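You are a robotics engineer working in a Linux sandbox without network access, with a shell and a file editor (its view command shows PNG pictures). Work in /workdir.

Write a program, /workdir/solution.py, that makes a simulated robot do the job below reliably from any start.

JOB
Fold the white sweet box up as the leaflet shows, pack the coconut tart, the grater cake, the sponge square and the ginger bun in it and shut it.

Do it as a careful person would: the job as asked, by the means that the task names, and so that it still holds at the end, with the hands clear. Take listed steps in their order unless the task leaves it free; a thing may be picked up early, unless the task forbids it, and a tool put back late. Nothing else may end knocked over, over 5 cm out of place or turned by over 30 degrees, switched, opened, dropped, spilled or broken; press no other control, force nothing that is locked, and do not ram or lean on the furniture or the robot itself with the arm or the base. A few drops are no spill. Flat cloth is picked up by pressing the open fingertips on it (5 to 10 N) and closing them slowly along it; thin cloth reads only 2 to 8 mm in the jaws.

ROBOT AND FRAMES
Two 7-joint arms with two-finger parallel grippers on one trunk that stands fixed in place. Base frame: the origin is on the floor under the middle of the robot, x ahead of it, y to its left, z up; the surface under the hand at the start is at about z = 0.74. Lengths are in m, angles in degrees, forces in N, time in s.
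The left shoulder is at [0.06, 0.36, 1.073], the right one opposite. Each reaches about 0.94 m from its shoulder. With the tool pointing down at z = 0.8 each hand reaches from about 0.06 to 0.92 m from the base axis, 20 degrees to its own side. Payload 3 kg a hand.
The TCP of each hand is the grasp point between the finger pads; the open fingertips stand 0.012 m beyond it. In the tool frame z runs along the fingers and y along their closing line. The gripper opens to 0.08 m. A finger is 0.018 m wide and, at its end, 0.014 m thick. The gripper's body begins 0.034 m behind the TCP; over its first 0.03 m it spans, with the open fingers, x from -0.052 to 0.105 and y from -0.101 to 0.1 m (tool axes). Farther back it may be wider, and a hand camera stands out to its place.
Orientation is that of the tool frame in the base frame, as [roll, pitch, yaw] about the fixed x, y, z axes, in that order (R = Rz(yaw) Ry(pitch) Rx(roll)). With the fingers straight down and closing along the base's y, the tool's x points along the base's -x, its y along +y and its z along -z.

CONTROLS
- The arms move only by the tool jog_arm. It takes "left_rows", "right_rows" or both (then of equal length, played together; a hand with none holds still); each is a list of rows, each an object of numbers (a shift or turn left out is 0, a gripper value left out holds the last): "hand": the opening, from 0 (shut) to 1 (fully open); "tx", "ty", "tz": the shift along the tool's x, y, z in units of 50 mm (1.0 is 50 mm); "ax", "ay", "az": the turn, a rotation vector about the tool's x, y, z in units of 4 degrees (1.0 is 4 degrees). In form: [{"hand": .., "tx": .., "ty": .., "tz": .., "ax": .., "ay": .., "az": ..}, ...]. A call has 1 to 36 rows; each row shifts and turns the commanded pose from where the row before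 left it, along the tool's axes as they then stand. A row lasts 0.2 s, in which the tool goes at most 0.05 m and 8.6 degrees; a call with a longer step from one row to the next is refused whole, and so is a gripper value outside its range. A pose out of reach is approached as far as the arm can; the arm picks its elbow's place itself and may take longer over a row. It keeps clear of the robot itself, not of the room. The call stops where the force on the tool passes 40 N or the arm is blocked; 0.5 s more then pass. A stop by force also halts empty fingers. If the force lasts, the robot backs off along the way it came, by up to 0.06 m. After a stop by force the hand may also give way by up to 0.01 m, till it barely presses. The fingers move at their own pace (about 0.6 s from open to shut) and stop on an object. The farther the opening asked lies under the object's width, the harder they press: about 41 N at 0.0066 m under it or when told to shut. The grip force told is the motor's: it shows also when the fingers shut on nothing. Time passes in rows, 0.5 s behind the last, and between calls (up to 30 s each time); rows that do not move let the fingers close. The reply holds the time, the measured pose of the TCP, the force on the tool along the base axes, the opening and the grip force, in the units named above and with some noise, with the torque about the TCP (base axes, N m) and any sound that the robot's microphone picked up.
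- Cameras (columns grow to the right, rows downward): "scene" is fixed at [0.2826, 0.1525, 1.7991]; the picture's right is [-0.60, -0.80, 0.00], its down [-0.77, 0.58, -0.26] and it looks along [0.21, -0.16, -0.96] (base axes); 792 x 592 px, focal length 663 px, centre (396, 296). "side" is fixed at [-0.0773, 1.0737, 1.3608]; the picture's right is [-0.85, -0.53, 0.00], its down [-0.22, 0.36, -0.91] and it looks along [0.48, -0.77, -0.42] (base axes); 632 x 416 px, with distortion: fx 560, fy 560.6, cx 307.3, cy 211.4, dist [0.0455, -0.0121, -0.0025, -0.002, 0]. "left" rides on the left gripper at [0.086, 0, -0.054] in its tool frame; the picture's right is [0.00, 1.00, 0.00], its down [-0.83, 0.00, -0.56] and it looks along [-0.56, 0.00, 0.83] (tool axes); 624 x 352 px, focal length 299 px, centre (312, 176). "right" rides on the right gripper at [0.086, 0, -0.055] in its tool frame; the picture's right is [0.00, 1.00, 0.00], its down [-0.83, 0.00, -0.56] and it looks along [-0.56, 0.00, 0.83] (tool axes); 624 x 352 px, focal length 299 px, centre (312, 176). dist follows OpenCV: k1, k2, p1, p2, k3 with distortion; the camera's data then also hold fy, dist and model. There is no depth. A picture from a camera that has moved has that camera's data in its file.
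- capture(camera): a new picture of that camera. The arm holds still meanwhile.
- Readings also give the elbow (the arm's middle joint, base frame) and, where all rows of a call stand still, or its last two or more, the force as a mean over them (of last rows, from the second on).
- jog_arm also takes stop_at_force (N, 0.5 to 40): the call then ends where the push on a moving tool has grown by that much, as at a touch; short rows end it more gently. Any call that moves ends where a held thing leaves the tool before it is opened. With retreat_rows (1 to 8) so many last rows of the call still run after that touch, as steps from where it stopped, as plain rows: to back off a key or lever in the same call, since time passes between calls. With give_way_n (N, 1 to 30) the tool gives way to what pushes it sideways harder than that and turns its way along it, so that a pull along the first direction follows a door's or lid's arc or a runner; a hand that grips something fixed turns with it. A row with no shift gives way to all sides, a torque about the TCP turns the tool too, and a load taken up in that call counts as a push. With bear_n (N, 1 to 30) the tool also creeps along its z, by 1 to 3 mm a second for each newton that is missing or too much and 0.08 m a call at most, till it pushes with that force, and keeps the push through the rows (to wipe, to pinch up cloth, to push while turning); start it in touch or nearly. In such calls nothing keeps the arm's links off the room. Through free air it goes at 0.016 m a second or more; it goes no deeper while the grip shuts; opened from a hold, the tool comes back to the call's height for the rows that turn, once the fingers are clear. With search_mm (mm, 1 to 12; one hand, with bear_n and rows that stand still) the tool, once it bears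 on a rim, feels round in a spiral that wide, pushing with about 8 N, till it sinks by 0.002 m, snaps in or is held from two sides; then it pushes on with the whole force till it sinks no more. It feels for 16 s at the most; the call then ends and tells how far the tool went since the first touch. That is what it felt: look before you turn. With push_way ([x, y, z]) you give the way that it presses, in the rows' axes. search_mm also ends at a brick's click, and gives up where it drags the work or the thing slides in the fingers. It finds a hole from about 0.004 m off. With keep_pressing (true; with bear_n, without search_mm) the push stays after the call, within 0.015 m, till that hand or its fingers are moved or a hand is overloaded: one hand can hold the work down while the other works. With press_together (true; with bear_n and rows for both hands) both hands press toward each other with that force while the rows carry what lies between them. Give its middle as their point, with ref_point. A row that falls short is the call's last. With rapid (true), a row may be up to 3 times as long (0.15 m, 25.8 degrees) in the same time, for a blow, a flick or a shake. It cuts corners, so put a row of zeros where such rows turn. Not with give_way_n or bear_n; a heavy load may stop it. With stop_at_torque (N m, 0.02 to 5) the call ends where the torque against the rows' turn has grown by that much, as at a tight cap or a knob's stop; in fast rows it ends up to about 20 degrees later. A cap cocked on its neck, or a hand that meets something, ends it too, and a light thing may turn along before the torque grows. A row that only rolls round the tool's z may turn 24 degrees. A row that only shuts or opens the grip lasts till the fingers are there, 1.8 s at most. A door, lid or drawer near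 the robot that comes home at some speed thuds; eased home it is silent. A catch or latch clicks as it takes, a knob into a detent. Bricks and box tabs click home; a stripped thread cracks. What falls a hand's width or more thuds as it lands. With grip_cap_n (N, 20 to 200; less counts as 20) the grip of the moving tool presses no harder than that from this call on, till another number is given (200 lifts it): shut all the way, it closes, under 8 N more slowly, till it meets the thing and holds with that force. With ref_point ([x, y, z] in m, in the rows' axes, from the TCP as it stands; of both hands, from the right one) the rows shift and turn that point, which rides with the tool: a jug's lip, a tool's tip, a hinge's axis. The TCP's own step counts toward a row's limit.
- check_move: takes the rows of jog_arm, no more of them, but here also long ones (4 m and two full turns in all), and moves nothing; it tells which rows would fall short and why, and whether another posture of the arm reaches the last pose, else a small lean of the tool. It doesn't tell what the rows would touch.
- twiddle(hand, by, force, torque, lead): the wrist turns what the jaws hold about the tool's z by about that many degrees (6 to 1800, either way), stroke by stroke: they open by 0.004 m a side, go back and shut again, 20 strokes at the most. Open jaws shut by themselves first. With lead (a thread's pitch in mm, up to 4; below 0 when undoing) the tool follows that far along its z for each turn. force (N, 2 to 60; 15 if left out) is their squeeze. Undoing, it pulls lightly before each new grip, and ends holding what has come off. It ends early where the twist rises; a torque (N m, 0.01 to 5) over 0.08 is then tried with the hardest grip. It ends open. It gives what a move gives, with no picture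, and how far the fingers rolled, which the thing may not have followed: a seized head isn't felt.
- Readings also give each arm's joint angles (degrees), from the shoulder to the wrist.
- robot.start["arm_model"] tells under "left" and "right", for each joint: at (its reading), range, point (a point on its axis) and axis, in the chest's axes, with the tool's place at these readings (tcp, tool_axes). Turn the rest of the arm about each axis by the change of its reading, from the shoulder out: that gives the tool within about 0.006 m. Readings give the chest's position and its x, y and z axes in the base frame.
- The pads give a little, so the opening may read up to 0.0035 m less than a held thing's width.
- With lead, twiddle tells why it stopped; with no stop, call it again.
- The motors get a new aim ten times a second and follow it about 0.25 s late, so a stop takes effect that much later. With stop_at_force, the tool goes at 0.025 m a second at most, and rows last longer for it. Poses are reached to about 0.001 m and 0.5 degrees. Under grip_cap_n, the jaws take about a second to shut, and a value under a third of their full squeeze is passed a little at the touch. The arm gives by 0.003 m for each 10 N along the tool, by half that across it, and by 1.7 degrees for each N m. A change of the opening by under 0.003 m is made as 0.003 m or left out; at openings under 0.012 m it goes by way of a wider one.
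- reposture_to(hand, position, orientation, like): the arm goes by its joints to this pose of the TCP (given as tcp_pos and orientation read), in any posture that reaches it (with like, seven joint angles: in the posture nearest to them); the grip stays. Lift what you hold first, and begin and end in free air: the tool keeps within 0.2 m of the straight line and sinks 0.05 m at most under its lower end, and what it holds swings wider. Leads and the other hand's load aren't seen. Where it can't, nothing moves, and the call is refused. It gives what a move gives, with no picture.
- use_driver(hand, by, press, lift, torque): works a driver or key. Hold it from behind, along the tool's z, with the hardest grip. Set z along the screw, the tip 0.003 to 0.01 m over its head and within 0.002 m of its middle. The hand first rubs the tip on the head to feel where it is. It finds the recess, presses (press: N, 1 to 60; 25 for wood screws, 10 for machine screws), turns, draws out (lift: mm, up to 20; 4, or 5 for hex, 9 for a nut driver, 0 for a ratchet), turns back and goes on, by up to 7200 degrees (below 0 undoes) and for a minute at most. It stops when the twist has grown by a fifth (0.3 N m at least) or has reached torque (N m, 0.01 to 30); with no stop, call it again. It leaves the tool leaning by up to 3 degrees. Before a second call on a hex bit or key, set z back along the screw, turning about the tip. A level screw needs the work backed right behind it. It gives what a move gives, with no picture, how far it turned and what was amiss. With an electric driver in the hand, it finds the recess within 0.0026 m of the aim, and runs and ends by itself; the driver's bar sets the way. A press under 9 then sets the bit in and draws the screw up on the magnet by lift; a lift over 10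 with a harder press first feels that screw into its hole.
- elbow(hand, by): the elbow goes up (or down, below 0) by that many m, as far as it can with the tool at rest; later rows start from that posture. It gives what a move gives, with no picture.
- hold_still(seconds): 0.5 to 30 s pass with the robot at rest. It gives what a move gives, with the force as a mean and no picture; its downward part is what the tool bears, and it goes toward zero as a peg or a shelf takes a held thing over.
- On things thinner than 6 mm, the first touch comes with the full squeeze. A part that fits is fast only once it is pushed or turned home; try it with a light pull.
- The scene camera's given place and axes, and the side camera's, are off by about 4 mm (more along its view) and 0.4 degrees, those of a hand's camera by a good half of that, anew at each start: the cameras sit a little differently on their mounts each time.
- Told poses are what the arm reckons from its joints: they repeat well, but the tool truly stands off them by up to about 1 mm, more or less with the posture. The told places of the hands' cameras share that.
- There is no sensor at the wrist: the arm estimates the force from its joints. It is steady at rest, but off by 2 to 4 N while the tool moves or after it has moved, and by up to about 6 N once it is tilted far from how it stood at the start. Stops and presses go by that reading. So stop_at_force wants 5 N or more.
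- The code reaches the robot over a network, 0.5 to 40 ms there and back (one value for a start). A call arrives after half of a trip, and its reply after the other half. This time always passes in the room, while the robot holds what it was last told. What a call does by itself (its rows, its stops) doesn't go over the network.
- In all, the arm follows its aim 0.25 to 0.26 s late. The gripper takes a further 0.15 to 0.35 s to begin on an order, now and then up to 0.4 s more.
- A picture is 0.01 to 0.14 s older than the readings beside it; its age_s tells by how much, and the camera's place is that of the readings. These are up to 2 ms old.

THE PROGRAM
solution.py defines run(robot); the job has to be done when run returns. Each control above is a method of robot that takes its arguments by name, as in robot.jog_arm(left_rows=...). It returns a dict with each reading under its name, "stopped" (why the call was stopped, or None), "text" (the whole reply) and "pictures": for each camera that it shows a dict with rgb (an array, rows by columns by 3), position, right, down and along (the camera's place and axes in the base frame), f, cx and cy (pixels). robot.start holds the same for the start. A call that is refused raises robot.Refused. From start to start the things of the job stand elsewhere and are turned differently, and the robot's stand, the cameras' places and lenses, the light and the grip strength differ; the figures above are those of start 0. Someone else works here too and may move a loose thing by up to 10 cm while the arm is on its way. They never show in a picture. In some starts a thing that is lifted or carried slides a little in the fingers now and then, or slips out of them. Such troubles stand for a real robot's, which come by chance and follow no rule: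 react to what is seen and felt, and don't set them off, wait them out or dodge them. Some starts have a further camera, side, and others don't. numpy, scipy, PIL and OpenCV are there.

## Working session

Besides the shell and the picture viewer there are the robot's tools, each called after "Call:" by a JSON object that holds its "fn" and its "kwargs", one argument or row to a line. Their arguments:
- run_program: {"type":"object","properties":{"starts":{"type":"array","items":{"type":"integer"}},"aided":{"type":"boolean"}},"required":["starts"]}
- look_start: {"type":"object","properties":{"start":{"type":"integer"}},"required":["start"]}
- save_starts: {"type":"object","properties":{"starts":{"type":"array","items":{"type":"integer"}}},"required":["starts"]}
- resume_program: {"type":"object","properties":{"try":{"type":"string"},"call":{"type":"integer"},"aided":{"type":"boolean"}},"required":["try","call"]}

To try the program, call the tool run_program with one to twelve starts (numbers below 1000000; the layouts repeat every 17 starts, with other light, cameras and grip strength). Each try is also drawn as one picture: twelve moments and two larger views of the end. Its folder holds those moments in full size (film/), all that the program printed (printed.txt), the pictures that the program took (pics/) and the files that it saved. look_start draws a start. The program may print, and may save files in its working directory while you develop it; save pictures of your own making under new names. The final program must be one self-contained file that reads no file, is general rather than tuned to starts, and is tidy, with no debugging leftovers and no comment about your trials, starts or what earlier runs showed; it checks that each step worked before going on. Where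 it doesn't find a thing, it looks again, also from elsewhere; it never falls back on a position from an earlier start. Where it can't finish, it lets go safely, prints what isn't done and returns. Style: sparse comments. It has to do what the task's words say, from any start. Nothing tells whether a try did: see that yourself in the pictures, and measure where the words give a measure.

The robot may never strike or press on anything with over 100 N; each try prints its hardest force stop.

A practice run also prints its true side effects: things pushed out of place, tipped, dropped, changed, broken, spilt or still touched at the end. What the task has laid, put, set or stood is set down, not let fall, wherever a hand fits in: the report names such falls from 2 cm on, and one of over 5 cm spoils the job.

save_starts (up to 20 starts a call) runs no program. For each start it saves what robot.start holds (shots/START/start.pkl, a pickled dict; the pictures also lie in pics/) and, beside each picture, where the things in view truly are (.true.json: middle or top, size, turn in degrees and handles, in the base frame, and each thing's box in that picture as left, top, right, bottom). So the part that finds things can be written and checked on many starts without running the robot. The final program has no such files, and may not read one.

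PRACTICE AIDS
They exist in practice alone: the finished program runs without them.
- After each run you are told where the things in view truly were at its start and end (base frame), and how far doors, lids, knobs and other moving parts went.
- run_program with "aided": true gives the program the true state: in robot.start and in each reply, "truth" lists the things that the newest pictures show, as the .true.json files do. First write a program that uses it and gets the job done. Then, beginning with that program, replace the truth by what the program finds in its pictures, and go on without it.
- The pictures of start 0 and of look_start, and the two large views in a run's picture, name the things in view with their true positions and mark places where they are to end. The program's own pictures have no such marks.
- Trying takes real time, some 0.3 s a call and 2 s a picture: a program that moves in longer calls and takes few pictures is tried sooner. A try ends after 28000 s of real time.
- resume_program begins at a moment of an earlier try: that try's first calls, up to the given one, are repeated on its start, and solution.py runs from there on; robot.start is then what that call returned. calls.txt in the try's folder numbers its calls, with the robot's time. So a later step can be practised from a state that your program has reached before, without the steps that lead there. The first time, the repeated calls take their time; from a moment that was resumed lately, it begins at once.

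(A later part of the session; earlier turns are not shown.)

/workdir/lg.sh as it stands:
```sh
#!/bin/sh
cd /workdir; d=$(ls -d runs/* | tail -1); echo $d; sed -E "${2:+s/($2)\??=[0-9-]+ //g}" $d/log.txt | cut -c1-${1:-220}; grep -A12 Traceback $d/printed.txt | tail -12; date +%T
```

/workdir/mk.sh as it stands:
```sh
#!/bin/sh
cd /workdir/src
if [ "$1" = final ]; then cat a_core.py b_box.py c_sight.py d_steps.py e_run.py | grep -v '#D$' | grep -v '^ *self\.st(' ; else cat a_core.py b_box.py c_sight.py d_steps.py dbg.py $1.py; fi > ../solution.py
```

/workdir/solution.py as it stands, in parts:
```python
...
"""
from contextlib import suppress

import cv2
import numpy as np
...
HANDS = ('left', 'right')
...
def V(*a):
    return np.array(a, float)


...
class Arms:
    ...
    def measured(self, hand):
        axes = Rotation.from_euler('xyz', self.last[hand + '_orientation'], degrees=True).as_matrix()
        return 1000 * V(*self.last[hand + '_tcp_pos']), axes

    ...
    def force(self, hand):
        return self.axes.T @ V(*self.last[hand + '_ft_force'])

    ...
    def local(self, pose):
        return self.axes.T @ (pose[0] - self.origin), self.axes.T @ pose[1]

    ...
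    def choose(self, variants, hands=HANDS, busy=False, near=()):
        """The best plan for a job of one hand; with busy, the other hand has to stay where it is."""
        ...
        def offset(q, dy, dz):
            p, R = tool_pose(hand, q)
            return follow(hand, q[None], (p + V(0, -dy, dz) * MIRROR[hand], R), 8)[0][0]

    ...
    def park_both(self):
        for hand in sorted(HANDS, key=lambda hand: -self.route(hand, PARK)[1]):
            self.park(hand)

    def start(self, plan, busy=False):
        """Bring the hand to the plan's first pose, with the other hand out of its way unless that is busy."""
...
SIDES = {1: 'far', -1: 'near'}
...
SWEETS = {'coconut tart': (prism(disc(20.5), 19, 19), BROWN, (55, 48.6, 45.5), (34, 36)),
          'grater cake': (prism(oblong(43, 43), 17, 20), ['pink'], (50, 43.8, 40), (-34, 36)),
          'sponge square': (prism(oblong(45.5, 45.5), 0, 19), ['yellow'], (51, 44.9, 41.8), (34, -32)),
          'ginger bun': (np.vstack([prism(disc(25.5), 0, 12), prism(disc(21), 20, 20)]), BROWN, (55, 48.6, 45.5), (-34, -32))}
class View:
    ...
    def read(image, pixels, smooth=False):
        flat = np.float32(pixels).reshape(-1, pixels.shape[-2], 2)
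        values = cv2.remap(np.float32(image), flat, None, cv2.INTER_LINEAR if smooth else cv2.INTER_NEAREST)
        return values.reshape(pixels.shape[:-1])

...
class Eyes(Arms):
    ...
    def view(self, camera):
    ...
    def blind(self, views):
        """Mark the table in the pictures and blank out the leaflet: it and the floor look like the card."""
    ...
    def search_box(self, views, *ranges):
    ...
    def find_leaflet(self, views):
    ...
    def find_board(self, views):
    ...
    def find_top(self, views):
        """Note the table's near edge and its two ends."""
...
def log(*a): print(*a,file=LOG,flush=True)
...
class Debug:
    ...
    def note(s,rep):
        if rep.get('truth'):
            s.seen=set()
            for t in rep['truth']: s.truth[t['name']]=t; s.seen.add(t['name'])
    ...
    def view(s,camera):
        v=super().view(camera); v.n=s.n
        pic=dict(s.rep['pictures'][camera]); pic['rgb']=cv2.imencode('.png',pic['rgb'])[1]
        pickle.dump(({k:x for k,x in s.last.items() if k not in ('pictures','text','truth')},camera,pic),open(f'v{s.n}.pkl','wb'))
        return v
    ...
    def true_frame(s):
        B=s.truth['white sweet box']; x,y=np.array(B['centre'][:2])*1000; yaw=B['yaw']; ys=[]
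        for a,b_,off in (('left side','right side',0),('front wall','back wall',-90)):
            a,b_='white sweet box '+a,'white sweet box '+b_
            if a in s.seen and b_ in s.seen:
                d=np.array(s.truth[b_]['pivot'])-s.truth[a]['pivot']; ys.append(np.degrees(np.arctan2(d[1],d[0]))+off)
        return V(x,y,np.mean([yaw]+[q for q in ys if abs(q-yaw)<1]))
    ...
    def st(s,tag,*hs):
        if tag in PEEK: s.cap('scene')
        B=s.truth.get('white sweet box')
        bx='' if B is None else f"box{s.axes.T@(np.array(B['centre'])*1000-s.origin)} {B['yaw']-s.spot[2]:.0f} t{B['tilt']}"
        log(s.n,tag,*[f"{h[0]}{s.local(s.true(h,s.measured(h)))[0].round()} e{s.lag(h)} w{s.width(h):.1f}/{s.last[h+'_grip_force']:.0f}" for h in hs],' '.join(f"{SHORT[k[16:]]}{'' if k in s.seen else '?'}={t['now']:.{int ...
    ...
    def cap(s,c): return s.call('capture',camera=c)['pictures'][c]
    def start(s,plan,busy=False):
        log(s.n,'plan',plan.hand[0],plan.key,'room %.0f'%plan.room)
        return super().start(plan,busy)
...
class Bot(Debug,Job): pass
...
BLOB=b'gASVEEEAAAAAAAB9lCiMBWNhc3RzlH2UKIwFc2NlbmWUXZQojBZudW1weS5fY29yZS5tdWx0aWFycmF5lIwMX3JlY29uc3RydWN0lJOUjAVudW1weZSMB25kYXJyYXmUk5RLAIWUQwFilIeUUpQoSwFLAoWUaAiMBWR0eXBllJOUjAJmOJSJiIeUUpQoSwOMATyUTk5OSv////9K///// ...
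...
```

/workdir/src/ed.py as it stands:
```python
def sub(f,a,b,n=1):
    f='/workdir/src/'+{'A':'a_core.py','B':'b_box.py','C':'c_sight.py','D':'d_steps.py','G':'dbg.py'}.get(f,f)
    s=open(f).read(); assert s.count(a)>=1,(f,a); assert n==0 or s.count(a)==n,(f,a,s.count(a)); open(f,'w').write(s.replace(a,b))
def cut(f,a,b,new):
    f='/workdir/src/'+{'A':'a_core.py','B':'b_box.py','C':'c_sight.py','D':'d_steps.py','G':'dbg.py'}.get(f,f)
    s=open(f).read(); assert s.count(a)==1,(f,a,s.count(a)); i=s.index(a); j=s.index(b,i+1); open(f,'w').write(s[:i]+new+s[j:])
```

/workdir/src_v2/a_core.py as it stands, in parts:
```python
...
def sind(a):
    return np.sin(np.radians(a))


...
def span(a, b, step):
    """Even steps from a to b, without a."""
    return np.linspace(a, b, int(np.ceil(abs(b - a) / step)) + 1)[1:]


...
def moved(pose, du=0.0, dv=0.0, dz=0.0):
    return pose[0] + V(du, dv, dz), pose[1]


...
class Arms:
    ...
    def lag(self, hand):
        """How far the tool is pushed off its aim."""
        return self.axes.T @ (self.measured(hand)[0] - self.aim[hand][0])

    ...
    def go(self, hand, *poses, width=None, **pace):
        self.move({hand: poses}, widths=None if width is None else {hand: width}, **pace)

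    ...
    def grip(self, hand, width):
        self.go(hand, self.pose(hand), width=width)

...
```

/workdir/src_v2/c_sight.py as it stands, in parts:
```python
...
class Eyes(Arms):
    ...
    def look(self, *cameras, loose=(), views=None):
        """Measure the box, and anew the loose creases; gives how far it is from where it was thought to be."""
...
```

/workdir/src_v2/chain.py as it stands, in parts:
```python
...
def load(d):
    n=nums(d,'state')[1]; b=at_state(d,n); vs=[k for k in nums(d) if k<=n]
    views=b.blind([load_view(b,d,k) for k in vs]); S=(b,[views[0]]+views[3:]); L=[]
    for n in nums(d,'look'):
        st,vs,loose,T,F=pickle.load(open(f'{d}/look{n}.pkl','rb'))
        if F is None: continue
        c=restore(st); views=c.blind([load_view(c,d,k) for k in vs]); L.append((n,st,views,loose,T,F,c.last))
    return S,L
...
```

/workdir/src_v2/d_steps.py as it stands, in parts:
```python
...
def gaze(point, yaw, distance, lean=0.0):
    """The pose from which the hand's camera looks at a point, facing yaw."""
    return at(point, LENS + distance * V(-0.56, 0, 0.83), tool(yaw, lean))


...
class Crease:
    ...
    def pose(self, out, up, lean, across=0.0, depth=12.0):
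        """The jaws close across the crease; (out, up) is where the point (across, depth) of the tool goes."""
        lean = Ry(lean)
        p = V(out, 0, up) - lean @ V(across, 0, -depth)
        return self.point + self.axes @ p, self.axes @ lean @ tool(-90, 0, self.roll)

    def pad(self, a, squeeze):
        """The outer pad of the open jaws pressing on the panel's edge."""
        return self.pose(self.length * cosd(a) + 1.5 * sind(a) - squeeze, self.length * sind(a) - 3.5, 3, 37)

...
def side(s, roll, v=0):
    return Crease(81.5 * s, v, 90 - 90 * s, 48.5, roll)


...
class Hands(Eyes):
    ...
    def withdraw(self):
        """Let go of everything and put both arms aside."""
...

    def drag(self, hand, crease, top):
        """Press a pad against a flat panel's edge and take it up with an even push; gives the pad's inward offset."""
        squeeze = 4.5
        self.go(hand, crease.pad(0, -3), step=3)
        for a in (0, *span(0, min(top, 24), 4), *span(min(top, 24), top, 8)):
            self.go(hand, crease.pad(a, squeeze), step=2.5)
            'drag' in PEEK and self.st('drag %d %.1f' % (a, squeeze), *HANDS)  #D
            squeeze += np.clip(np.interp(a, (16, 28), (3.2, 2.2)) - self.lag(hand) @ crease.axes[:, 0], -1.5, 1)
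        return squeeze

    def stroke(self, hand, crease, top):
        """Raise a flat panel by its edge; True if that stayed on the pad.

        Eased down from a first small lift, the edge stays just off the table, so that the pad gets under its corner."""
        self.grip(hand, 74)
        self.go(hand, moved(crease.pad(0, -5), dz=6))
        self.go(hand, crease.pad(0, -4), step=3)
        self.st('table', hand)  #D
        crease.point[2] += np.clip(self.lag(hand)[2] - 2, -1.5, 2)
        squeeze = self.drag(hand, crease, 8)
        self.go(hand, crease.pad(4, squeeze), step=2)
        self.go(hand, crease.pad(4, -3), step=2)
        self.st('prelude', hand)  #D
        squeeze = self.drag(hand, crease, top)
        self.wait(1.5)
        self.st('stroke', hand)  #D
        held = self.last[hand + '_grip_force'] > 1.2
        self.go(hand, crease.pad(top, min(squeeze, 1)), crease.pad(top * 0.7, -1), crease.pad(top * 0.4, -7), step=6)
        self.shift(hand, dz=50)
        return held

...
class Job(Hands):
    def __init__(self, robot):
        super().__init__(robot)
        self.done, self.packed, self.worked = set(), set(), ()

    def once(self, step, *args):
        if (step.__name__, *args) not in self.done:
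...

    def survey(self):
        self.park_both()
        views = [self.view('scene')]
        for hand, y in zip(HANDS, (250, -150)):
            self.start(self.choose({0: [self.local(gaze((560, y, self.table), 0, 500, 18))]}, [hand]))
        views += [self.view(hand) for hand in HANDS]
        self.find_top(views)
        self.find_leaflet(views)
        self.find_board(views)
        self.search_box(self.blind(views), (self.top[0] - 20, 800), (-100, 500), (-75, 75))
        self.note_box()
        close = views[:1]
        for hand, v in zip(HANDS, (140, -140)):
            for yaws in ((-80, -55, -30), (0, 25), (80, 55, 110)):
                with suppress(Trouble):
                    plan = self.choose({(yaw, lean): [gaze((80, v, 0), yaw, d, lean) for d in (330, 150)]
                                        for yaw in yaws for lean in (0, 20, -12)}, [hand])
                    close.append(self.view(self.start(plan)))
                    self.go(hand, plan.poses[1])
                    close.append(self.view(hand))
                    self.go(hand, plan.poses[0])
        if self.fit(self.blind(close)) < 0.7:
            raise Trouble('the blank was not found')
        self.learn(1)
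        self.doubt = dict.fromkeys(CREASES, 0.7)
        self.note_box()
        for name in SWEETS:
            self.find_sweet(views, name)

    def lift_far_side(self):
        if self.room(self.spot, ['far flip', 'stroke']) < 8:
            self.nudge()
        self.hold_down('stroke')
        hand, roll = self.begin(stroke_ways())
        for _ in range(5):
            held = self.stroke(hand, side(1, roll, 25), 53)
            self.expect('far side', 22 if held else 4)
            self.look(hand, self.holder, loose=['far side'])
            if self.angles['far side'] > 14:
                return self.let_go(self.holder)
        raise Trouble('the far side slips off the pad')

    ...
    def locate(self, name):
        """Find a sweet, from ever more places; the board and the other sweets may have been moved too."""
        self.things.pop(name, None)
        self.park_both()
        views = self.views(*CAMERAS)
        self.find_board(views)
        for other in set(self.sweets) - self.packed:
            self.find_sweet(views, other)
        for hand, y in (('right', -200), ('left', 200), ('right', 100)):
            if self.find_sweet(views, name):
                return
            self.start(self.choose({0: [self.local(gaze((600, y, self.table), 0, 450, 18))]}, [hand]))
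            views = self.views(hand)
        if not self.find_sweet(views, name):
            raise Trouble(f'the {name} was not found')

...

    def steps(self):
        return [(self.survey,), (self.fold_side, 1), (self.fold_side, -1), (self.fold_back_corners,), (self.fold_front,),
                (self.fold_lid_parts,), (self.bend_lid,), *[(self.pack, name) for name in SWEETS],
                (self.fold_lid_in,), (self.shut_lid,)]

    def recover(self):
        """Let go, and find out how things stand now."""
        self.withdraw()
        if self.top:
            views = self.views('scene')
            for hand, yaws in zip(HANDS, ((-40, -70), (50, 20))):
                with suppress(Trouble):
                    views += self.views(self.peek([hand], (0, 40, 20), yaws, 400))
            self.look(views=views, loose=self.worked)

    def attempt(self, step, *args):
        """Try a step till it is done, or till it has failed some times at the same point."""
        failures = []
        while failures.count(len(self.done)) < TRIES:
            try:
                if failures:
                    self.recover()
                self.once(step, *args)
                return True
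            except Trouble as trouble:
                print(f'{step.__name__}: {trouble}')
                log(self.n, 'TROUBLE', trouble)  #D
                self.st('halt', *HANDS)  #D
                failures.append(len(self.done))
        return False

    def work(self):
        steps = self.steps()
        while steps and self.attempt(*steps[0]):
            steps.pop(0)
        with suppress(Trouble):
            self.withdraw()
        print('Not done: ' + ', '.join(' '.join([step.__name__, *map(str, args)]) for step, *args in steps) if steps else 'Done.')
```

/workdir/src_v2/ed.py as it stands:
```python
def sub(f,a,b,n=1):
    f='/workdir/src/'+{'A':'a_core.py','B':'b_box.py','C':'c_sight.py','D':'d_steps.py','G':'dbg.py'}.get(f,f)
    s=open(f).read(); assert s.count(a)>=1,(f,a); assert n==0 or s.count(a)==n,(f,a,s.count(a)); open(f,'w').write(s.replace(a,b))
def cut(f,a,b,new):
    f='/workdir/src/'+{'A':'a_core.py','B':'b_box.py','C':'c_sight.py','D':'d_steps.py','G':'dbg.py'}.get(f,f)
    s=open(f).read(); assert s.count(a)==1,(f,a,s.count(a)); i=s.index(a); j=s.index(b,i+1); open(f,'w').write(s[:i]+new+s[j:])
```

Call:
{"fn": "resume_program", "kwargs": {
  "try": "133_start48",
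  "call": 47,
  "aided": true
}}

```text
start 48: the program ran to its end; ended at 222 s after 197 calls; force stops 0; side effects: sweet box is still touched; sweet box left side is still touched; sweet box left front ear is still touched; picture: runs/138_start48/film.png
truly, at the start (base frame, m): white sweet box middle [0.564, 0.172, 0.741], turned 41.0 degrees; coconut tart middle [0.489, -0.227, 0.762], turned -61.0 degrees; white sweet box inside top [0.563, 0.173, 0.743], turned 41.0 degrees; grater cake middle [0.561, -0.188, 0.762], turned -57.0 degrees; sponge square middle [0.633, -0.148, 0.762], turned -66.0 degrees; ginger bun middle [0.705, -0.108, 0.762], turned -61.0 degrees; white sweet box right side middle [0.644, 0.241, 0.741], turned to -0.0 degrees (shut 90.0, open 0.0); white sweet box back wall middle [0.491, 0.256, 0.741], turned to -0.0 degrees (shut 90.0, open 0.0); white sweet box right back ear middle [0.572, 0.325, 0.741], turned to 0.0 degrees (shut 90.0, open 0.0); white sweet box front wall middle [0.637, 0.087, 0.741], turned to -0.0 degrees (shut 90.0, open 0.0); white sweet box right front ear middle [0.718, 0.156, 0.741], turned to -0.0 degrees (shut 90.0, open 0.0); white sweet box left side middle [0.484, 0.102, 0.741], turned to 0.0 degrees (shut 90.0, open 0.0); white sweet box wall top middle [0.655, 0.066, 0.741], turned to -0.0 degrees (shut 90.0, open 0.0); white sweet box left back ear middle [0.411, 0.186, 0.741], turned to 0.0 degrees (shut 90.0, open 0.0); cooling board middle [0.597, -0.168, 0.746], turned -61.0 degrees; white sweet box lid middle [0.422, 0.336, 0.741], turned to -0.0 degrees (shut 90.0, open 0.0)
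truly, at the end (base frame, m): white sweet box middle [0.562, 0.172, 0.741], turned 42.0 degrees; coconut tart middle [0.489, -0.227, 0.762], turned -61.0 degrees; white sweet box inside top [0.561, 0.173, 0.743], turned 42.0 degrees; grater cake middle [0.561, -0.188, 0.762], turned -57.0 degrees; sponge square middle [0.633, -0.148, 0.762], turned -66.0 degrees; ginger bun middle [0.705, -0.108, 0.762], turned -61.0 degrees; white sweet box right side middle [0.641, 0.243, 0.741], turned to -0.0 degrees (shut 90.0, open 0.0); white sweet box left side middle [0.483, 0.101, 0.742], turned to 0.1 degrees (shut 90.0, open 0.0); white sweet box front wall middle [0.637, 0.089, 0.742], turned to 0.1 degrees (shut 90.0, open 0.0); white sweet box left front ear middle [0.559, 0.017, 0.742], turned to 0.0 degrees (shut 90.0, open 0.0); white sweet box right back ear middle [0.566, 0.325, 0.742], turned to 0.0 degrees (shut 90.0, open 0.0); white sweet box wall top middle [0.656, 0.069, 0.742], turned to -0.0 degrees (shut 90.0, open 0.0); white sweet box inner wall middle [0.674, 0.048, 0.742], turned to -0.0 degrees (shut 90.0, open 0.0); white sweet box right front ear middle [0.716, 0.16, 0.742], turned to 0.0 degrees (shut 90.0, open 0.0); white sweet box back wall middle [0.487, 0.254, 0.741], turned to 0.0 degrees (shut 90.0, open 0.0); white sweet box left back ear middle [0.409, 0.183, 0.742], turned to 0.0 degrees (shut 90.0, open 0.0)
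truly, parts that move: white sweet box right side turns from 90 (shut) to 0 (open) degrees: -0 at the start, -0 to 12.8 on the way, -0 at the end; white sweet box back wall turns from 90 (shut) to 0 (open) degrees: -0 at the start, -0 to 0.1 on the way, 0 at the end; white sweet box right back ear turns from 90 (shut) to 0 (open) degrees: 0 at the start, 0 to 0 on the way, 0 at the end; white sweet box front wall turns from 90 (shut) to 0 (open) degrees: -0 at the start, -0 to 0.1 on the way, 0.1 at the end; white sweet box right front ear turns from 90 (shut) to 0 (open) degrees: -0 at the start, -0 to -0 on the way, 0 at the end; white sweet box left side turns from 90 (shut) to 0 (open) degrees: 0 at the start, 0 to 0.5 on the way, 0.1 at the end; white sweet box wall top turns from 90 (shut) to 0 (open) degrees: -0 at the start, -0 to -0 on the way, -0 at the end; white sweet box left back ear turns from 90 (shut) to 0 (open) degrees: 0 at the start, 0 to 0 on the way, 0 at the end
```

```bash
cd /workdir; ./lg.sh
```

```text
runs/138_start48
3 3.3:5.9/11.8 2.8:4.3/11.8 2.2:4.4/11.8 1.8:2.9/11.8 1.2:2.8/11.8 0.9:-0.8/-0.0
12 3.6:7.6/12.2 2.8:6.9/12.2 2.2:6.7/12.2 1.8:5.3/11.9 1.4:4.5/11.9 1.0:1.2/-0.0
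20 3.2:7.9/12.0 2.6:7.9/12.0 0.5:0.7/-0.0
3 3.3:7.4/12.2 2.5:7.4/12.2 2.4:5.4/11.9 1.8:5.7/11.9 1.6:4.2/11.8 1.1:4.2/11.8 0.5:0.6/-0.0
12 3.6:7.0/12.4 2.8:5.6/12.3 2.2:5.6/12.3 0.3:0.5/-0.0
20 3.6:7.9/12.5 0.3:0.9/-0.0
18:04:46
```

```bash
cd /workdir/runs; for n in 056_left 057_right 087_left 204_left 205_right 227_left 228_right 365_left 388_left 389_right; do echo $n $(cut -c1-125 132_start48/pics/$n.json); done; ls 133_start48/pics | grep json | sed -n 18,26p | while read f; do echo $f $(cut -c1-125 133_start48/pics/$f); done
cd /workdir; ./mk.sh t_all; cat >> solution.py <<'E'
def run(robot):
    b=Bot(robot); b.note(robot.start); b.cap('scene')
    b.spot=V(564.7,171.3,40.7); b.table=739.4; b.st('probe',*HANDS); log(b.force('left'),b.force('right'),b.true_frame(),b.local(b.measured('left'))[0],b.last['right_ft_torque'])
E
```

```text
056_left {"position": [0.5689, 0.3221, 0.8779], "right": [0.7573, 0.651, -0.0519], "down": [0.5627, -0.6101, 0.5578], "along": [0.3315
057_right {"position": [0.5528, -0.0014, 0.7535], "right": [-0.9966, 0.0825, -0.0014], "down": [0.028, 0.3554, 0.9343], "along": [0.077
087_left {"position": [0.5681, 0.3217, 0.8748], "right": [0.7575, 0.6509, -0.0508], "down": [0.5604, -0.6085, 0.5617], "along": [0.334
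204_left {"position": [0.5661, 0.3231, 0.8733], "right": [0.7467, 0.6632, -0.051], "down": [0.5704, -0.5991, 0.562], "along": [0.3422,
205_right {"position": [0.5539, -0.001, 0.7532], "right": [-0.9972, 0.075, -0.0017], "down": [0.025, 0.3527, 0.9354], "along": [0.0708,
227_left {"position": [0.565, 0.3202, 0.8774], "right": [0.7448, 0.6651, -0.0545], "down": [0.5739, -0.5968, 0.5607], "along": [0.3403
228_right {"position": [0.5538, -0.0033, 0.7531], "right": [-0.9982, 0.0589, -0.0011], "down": [0.0197, 0.3505, 0.9364], "along": [0.05
365_left {"position": [0.5605, 0.3211, 0.8717], "right": [0.7331, 0.6781, -0.0533], "down": [0.5833, -0.5863, 0.5622], "along": [0.349
388_left {"position": [0.5599, 0.3183, 0.877], "right": [0.7299, 0.6816, -0.0518], "down": [0.5856, -0.5843, 0.5618], "along": [0.3527
389_right {"position": [0.5544, -0.0047, 0.753], "right": [-0.999, 0.0449, -0.0009], "down": [0.0149, 0.351, 0.9362], "along": [0.0423,
042_right.json {"position": [0.7414, -0.1146, 0.9701], "right": [-0.9951, -0.0986, -0.0008], "down": [-0.0687, 0.6883, 0.7222], "along": [-0
045_right.json {"position": [0.7281, 0.0147, 0.8459], "right": [-0.9953, -0.097, -0.0012], "down": [-0.068, 0.6892, 0.7214], "along": [-0.06
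049_right.json {"position": [0.5526, -0.0015, 0.8236], "right": [-0.9968, 0.0804, -0.0006], "down": [0.0279, 0.3519, 0.9357], "along": [0.07
050_scene.json {"position": [0.3363, -0.2114, 1.8077], "right": [0.8592, -0.5116, 0.0], "down": [-0.4868, -0.8176, -0.3076], "along": [0.157
056_left.json {"position": [0.569, 0.3212, 0.8771], "right": [0.7576, 0.6506, -0.0527], "down": [0.5633, -0.6109, 0.5562], "along": [0.3297
057_right.json {"position": [0.5524, -0.0012, 0.753], "right": [-0.9968, 0.08, -0.0015], "down": [0.0268, 0.3503, 0.9362], "along": [0.0754,
086_left.json {"position": [0.5684, 0.3215, 0.8745], "right": [0.7565, 0.652, -0.0524], "down": [0.562, -0.6069, 0.5621], "along": [0.3347,
087_right.json {"position": [0.5527, -0.0012, 0.7531], "right": [-0.9971, 0.0766, -0.0015], "down": [0.0255, 0.3512, 0.936], "along": [0.072
094_left.json {"position": [0.6131, 0.3285, 0.8842], "right": [0.6975, 0.611, -0.3744], "down": [0.7032, -0.4826, 0.5222], "along": [0.1383
```

Call:
{"fn": "resume_program", "kwargs": {
  "try": "132_start48",
  "call": 63,
  "aided": true
}}

```text
start 48: the program ran to its end; ended at 89 s after 1 calls; force stops 0; side effects: sweet box is still touched; sweet box right side is still touched; sweet box left side is still touched; picture: runs/139_start48/film.png
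truly, at the start (base frame, m): white sweet box middle [0.564, 0.172, 0.741], turned 41.0 degrees; coconut tart middle [0.489, -0.227, 0.762], turned -61.0 degrees; white sweet box inside top [0.563, 0.173, 0.743], turned 41.0 degrees; grater cake middle [0.561, -0.188, 0.762], turned -57.0 degrees; sponge square middle [0.633, -0.148, 0.762], turned -66.0 degrees; ginger bun middle [0.705, -0.108, 0.762], turned -61.0 degrees; white sweet box right side middle [0.644, 0.241, 0.741], turned to -0.0 degrees (shut 90.0, open 0.0); white sweet box back wall middle [0.491, 0.256, 0.741], turned to -0.0 degrees (shut 90.0, open 0.0); white sweet box right back ear middle [0.572, 0.325, 0.741], turned to 0.0 degrees (shut 90.0, open 0.0); white sweet box front wall middle [0.637, 0.087, 0.741], turned to -0.0 degrees (shut 90.0, open 0.0); white sweet box right front ear middle [0.718, 0.156, 0.741], turned to -0.0 degrees (shut 90.0, open 0.0); white sweet box left side middle [0.484, 0.102, 0.741], turned to 0.0 degrees (shut 90.0, open 0.0); white sweet box wall top middle [0.655, 0.066, 0.741], turned to -0.0 degrees (shut 90.0, open 0.0); white sweet box left back ear middle [0.411, 0.186, 0.741], turned to 0.0 degrees (shut 90.0, open 0.0); cooling board middle [0.597, -0.168, 0.746], turned -61.0 degrees; white sweet box lid middle [0.422, 0.336, 0.741], turned to -0.0 degrees (shut 90.0, open 0.0)
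truly, at the end (base frame, m): white sweet box middle [0.563, 0.172, 0.742], turned 42.0 degrees; coconut tart middle [0.489, -0.227, 0.762], turned -61.0 degrees; white sweet box inside top [0.562, 0.173, 0.744], turned 42.0 degrees; grater cake middle [0.561, -0.188, 0.762], turned -57.0 degrees; sponge square middle [0.633, -0.148, 0.762], turned -66.0 degrees; ginger bun middle [0.705, -0.108, 0.762], turned -61.0 degrees; white sweet box right side middle [0.642, 0.242, 0.749], turned to 14.2 degrees (shut 90.0, open 0.0); white sweet box left side middle [0.483, 0.102, 0.741], turned to 0.4 degrees (shut 90.0, open 0.0); white sweet box front wall middle [0.636, 0.089, 0.742], turned to 0.1 degrees (shut 90.0, open 0.0); white sweet box left front ear middle [0.558, 0.017, 0.742], turned to 0.0 degrees (shut 90.0, open 0.0); white sweet box right back ear middle [0.568, 0.325, 0.749], turned to 0.0 degrees (shut 90.0, open 0.0); white sweet box wall top middle [0.655, 0.068, 0.742], turned to -0.0 degrees (shut 90.0, open 0.0); white sweet box inner wall middle [0.673, 0.047, 0.742], turned to -0.0 degrees (shut 90.0, open 0.0); white sweet box back wall middle [0.489, 0.255, 0.742], turned to 0.1 degrees (shut 90.0, open 0.0); white sweet box right front ear middle [0.716, 0.158, 0.749], turned to 0.0 degrees (shut 90.0, open 0.0); white sweet box left back ear middle [0.41, 0.185, 0.742], turned to 0.0 degrees (shut 90.0, open 0.0)
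truly, parts that move: white sweet box right side turns from 90 (shut) to 0 (open) degrees: -0 at the start, -0 to 14.2 on the way, 14.2 at the end; white sweet box back wall turns from 90 (shut) to 0 (open) degrees: -0 at the start, -0 to 0.1 on the way, 0.1 at the end; white sweet box right back ear turns from 90 (shut) to 0 (open) degrees: 0 at the start, 0 to 0 on the way, 0 at the end; white sweet box front wall turns from 90 (shut) to 0 (open) degrees: -0 at the start, -0 to 0.1 on the way, 0.1 at the end; white sweet box right front ear turns from 90 (shut) to 0 (open) degrees: -0 at the start, -0 to -0 on the way, 0 at the end; white sweet box left side turns from 90 (shut) to 0 (open) degrees: 0 at the start, 0 to 0.4 on the way, 0.4 at the end; white sweet box wall top turns from 90 (shut) to 0 (open) degrees: -0 at the start, -0 to -0 on the way, -0 at the end; white sweet box left back ear turns from 90 (shut) to 0 (open) degrees: 0 at the start, 0 to 0 on the way, 0 at the end
```

```bash
cd /workdir; ./lg.sh
```

```text
runs/139_start48
1 probe l[91. 27. 28.] e[0. 0. 0.] w75.0/4 r[-50. -51.  19.] e[0. 0. 0.] w70.0/0 RS=14 LS=0.4 box[-0.8  1.6  2.6] 1 t0
[ 8.3  0.9 -3. ] [-7.1 -2.9 16.7] [563.  172.   41.7] [90.9 26.9 28.5] [0.46, 0.27, 0.5]
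18:05:40
```

```bash
cd /workdir; ./mk.sh t_all; python - <<'E' >> solution.py
import pickle,base64
st=pickle.load(open('/workdir/runs/133_start48/look47.pkl','rb'))[0]
print('BLOB=%r'%base64.b64encode(pickle.dumps(st)))
print('''
def run(robot):
    import base64
    b=Bot(robot); b.note(robot.start); b.n=47
    for k,v in pickle.loads(base64.b64decode(BLOB)).items(): setattr(b,k,v)
    h='left'; b.grip(h,74)
    def rs():
        b.cap('scene'); T=b.truth
        r=T['white sweet box right side']['now']; l=T['white sweet box left side']['now']
        return r, 163*sind(l)+48.5*sind(r+l)-(b.local(b.measured(h))[0][2]-14)
    def drag(c,top,push,out=None):
        q=push+1.3
        b.go(h,c.pad(0,-3),step=3)
        for a in (0,*span(0,top,4)):
            b.go(h,c.pad(a,q),step=2.5)
            if out is not None and a not in (4,8): out.append('%d:e%.1f,%.1f rs%.1f m%.1f'%(a,*b.lag(h)[:2],*rs()))
            q+=np.clip(push-b.lag(h)[0],-1.5,1)
        return q
    for v,push in ((25,3.2),(25,2.4),(25,4.2),(25,5.2),(5,3.2),(5,4.2),(25,3.2)):
        b.go(h,moved(b.pose(h),dz=50)); b.holder='right'; b.angles['far side']=0; b.look(h,'right')
        c=side(1,0,v)
        b.go(h,moved(c.pad(0,-5),dz=6)); b.go(h,c.pad(0,-4),step=3)
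        c.point[2]+=np.clip(b.lag(h)[2]-2,-1.5,2)
        q=drag(c,8,push); b.go(h,c.pad(4,q),step=2); b.go(h,c.pad(4,-3),step=2)
        out=[]; q=drag(c,20,push,out)
        b.go(h,c.pad(20,-8)); log('X',v,push,' | '.join(out),'rest %.1f'%rs()[0],b.true_frame())
''')
E
```

```text
(no output)
```

Call:
{"fn": "resume_program", "kwargs": {
  "try": "133_start48",
  "call": 47,
  "aided": true
}}

```text
start 48: the program ran to its end; ended at 190 s after 169 calls; force stops 0; side effects: sweet box is still touched; sweet box left side is still touched; sweet box left front ear is still touched; picture: runs/140_start48/film.png
truly, at the start (base frame, m): white sweet box middle [0.564, 0.172, 0.741], turned 41.0 degrees; coconut tart middle [0.489, -0.227, 0.762], turned -61.0 degrees; white sweet box inside top [0.563, 0.173, 0.743], turned 41.0 degrees; grater cake middle [0.561, -0.188, 0.762], turned -57.0 degrees; sponge square middle [0.633, -0.148, 0.762], turned -66.0 degrees; ginger bun middle [0.705, -0.108, 0.762], turned -61.0 degrees; white sweet box right side middle [0.644, 0.241, 0.741], turned to -0.0 degrees (shut 90.0, open 0.0); white sweet box back wall middle [0.491, 0.256, 0.741], turned to -0.0 degrees (shut 90.0, open 0.0); white sweet box right back ear middle [0.572, 0.325, 0.741], turned to 0.0 degrees (shut 90.0, open 0.0); white sweet box front wall middle [0.637, 0.087, 0.741], turned to -0.0 degrees (shut 90.0, open 0.0); white sweet box right front ear middle [0.718, 0.156, 0.741], turned to -0.0 degrees (shut 90.0, open 0.0); white sweet box left side middle [0.484, 0.102, 0.741], turned to 0.0 degrees (shut 90.0, open 0.0); white sweet box wall top middle [0.655, 0.066, 0.741], turned to -0.0 degrees (shut 90.0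, open 0.0); white sweet box left back ear middle [0.411, 0.186, 0.741], turned to 0.0 degrees (shut 90.0, open 0.0); cooling board middle [0.597, -0.168, 0.746], turned -61.0 degrees; white sweet box lid middle [0.422, 0.336, 0.741], turned to -0.0 degrees (shut 90.0, open 0.0)
truly, at the end (base frame, m): white sweet box middle [0.562, 0.172, 0.741], turned 42.0 degrees; coconut tart middle [0.489, -0.227, 0.762], turned -61.0 degrees; white sweet box inside top [0.561, 0.173, 0.743], turned 42.0 degrees; grater cake middle [0.561, -0.188, 0.762], turned -57.0 degrees; sponge square middle [0.633, -0.148, 0.762], turned -66.0 degrees; ginger bun middle [0.705, -0.108, 0.762], turned -61.0 degrees; white sweet box right side middle [0.64, 0.243, 0.744], turned to 6.2 degrees (shut 90.0, open 0.0); white sweet box left side middle [0.484, 0.1, 0.742], turned to 0.1 degrees (shut 90.0, open 0.0); white sweet box front wall middle [0.637, 0.09, 0.742], turned to 0.1 degrees (shut 90.0, open 0.0); white sweet box left front ear middle [0.56, 0.017, 0.742], turned to 0.0 degrees (shut 90.0, open 0.0); white sweet box right back ear middle [0.566, 0.325, 0.744], turned to 0.0 degrees (shut 90.0, open 0.0); white sweet box wall top middle [0.656, 0.069, 0.742], turned to -0.0 degrees (shut 90.0, open 0.0); white sweet box inner wall middle [0.674, 0.049, 0.742], turned to -0.0 degrees (shut 90.0, open 0.0); white sweet box back wall middle [0.487, 0.254, 0.742], turned to 0.1 degrees (shut 90.0, open 0.0); white sweet box right front ear middle [0.716, 0.16, 0.744], turned to -0.0 degrees (shut 90.0, open 0.0); white sweet box left back ear middle [0.409, 0.182, 0.742], turned to 0.0 degrees (shut 90.0, open 0.0)
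truly, parts that move: white sweet box right side turns from 90 (shut) to 0 (open) degrees: -0 at the start, -0 to 22.4 on the way, 6.2 at the end; white sweet box back wall turns from 90 (shut) to 0 (open) degrees: -0 at the start, -0 to 0.3 on the way, 0.1 at the end; white sweet box right back ear turns from 90 (shut) to 0 (open) degrees: 0 at the start, 0 to 0 on the way, 0 at the end; white sweet box front wall turns from 90 (shut) to 0 (open) degrees: -0 at the start, -0 to 0.1 on the way, 0.1 at the end; white sweet box right front ear turns from 90 (shut) to 0 (open) degrees: -0 at the start, -0 to -0 on the way, -0 at the end; white sweet box left side turns from 90 (shut) to 0 (open) degrees: 0 at the start, 0 to 0.9 on the way, 0.1 at the end; white sweet box wall top turns from 90 (shut) to 0 (open) degrees: -0 at the start, -0 to -0 on the way, -0 at the end; white sweet box left back ear turns from 90 (shut) to 0 (open) degrees: 0 at the start, 0 to 0 on the way, 0 at the end
```

```bash
cd /workdir; ./lg.sh | grep -v look
```

```text
runs/140_start48
X 25 3.2 0:e3.9,0.5 rs1.3 m0.1 | 12:e3.2,1.0 rs10.1 m0.4 | 16:e3.3,1.3 rs12.4 m0.3 | 20:e3.7,1.3 rs14.6 m-0.2 rest 0.0 [563.  172.   41.3]
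X 25 2.4 0:e3.6,0.0 rs1.2 m0.5 | 12:e2.5,0.1 rs9.4 m0.0 | 16:e2.2,0.6 rs11.7 m-0.1 | 20:e2.8,1.0 rs13.7 m-0.4 rest 0.0 [563.  172.   41.3]
X 25 4.2 0:e4.7,0.3 rs1.3 m0.4 | 12:e4.3,0.9 rs10.5 m0.1 | 16:e4.2,1.0 rs12.6 m-0.1 | 20:e4.4,1.2 rs15.3 m0.1 rest 0.0 [563.  172.   41.7]
X 25 5.2 0:e4.9,0.6 rs2.0 m0.8 | 12:e5.0,1.4 rs12.2 m0.6 | 16:e5.1,1.5 rs15.0 m0.8 | 20:e5.0,1.3 rs18.8 m0.6 rest 2.9 [562. 172.  42.]
X 5 3.2 0:e4.5,0.8 rs5.4 m4.2 | 12:e3.2,0.9 rs14.3 m2.9 | 16:e3.3,0.8 rs16.7 m2.5 | 20:e3.4,0.9 rs19.6 m2.8 rest 3.9 [562. 172.  42.]
X 5 4.2 0:e4.4,0.5 rs6.6 m4.1 | 12:e4.1,0.6 rs15.9 m3.0 | 16:e4.3,0.5 rs18.5 m2.7 | 20:e4.1,0.5 rs21.3 m2.7 rest 5.2 [562.  172.   42.2]
X 25 3.2 0:e3.6,0.3 rs7.2 m5.3 | 12:e3.0,0.4 rs16.9 m4.8 | 16:e3.1,0.4 rs19.9 m4.3 | 20:e3.4,0.5 rs22.4 m4.7 rest 6.2 [562.  172.   42.2]
18:08:26
```

```bash
cd /workdir; PYTHONPATH=src python - <<'E'
from ed import *
sub('D','''    def drag(self, hand, crease, top):
        """Press a pad against a flat panel's edge and take it up with an even push; gives the pad's inward offset."""
        squeeze = 4.5
''','''    def drag(self, hand, crease, top, push):
        """Press a pad on a flat panel's edge till the arm gives by `push`, and take it up; gives the pad's offset."""
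        squeeze = push + 1.3
''')
sub('D',"np.interp(a, (16, 28), (3.2, 2.2))","np.interp(a, (16, 28), (push, 2.2))")
sub('D',"def stroke(self, hand, crease, top):","def stroke(self, hand, crease, top, push=3.2):")
sub('D',"self.drag(hand, crease, 8)","self.drag(hand, crease, 8, push)")
sub('D',"squeeze = self.drag(hand, crease, top)","squeeze = self.drag(hand, crease, top, push)")
sub('D','''        for _ in range(5):
            held = self.stroke(hand, side(1, roll, 25), 53)''','''        for push in (4.4, 5.4, 3.2, 6, 4.8):
            held = self.stroke(hand, side(1, roll, 25), 53, push)''')
cut('D',"    def survey(self):","        self.search_box(self.blind(views)",'''    def overlook(self, hand, x, y, distance):
        """Bring a hand's camera high over a place on the table."""
        self.start(self.choose({0: [self.local(gaze((x, y, self.table), 0, distance, 18))]}, [hand]))

    def survey(self):
        """Find the table, what stands on it and the blank; each further look is from other places."""
        self.park_both()
        views = [self.view('scene')]
        for x, *ys in islice(self.outlooks, 2):
            for hand, y in zip(HANDS, ys):
                self.overlook(hand, x, y, 500)
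            views += [self.view(hand) for hand in HANDS]
            self.find_top(views)
            if self.find_leaflet(views) & self.find_board(views):
                break
''')
sub('D',"            self.start(self.choose({0: [self.local(gaze((600, y, self.table), 0, 450, 18))]}, [hand]))\n","            self.overlook(hand, 600, y, 450)\n")
sub('D',"set(), set(), ()\n","set(), set(), ()\n        self.outlooks = cycle([(560, 250, -150), (640, 380, -60), (520, 130, -300)])\n")
sub('A',"from contextlib import suppress\n","from contextlib import suppress\nfrom itertools import cycle, islice\n")
sub('D',"        if self.top:\n","        if self.done:\n")
cut('D',"    def steps(self):","    def recover(self):",'''    def steps(self):
        return {'finding the blank': [self.survey],
                **{f'folding the {name} side': [self.fold_side, s] for s, name in SIDES.items()},
                'folding the back ears': [self.fold_back_corners],
                'rolling the front wall over': [self.fold_front],
                'folding the back wall, the flap and the wings': [self.fold_lid_parts],
                'bending the lid': [self.bend_lid],
                **{f'packing the {name}': [self.pack, name] for name in SWEETS},
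                'tucking the wings in': [self.fold_lid_in],
                'shutting the lid': [self.shut_lid]}

''')
sub('D',"def attempt(self, step, *args):","def attempt(self, label, step, *args):")
sub('D',"print(f'{step.__name__}: {trouble}')","print(f'While {label}: {trouble}')")
s=open('src/d_steps.py').read(); i=s.index("    def work(self):")
open('src/d_steps.py','w').write(s[:i]+'''    def work(self):
        steps = self.steps()
        for label, step in list(steps.items()):
            if not self.attempt(label, *step):
                break
            del steps[label]
        with suppress(Trouble):
            self.withdraw()
        print('Not done: ' + '; '.join(steps) if steps else 'Done.')
''')
E
./mk.sh t_all; cat >> solution.py <<'E'
TRIES=1
Bot.lift_near_side=halt
_fl=Bot.find_leaflet; cnt=[0]
def fl(s,v):
    cnt[0]+=1; r=_fl(s,v); log('leaflet',r,s.things.get('leaflet',[0])[0]); return r and cnt[0] in (2,4)
Bot.find_leaflet=fl
_sv=Bot.survey
def survey(s):
    _sv(s); log('S',s.spot-s.true_frame(),s.top,s.things['board'][0]); _sv(s); log('S',s.spot-s.true_frame(),s.top,s.things['board'][0])
Bot.survey=survey
E
```

```text
(no output)
```

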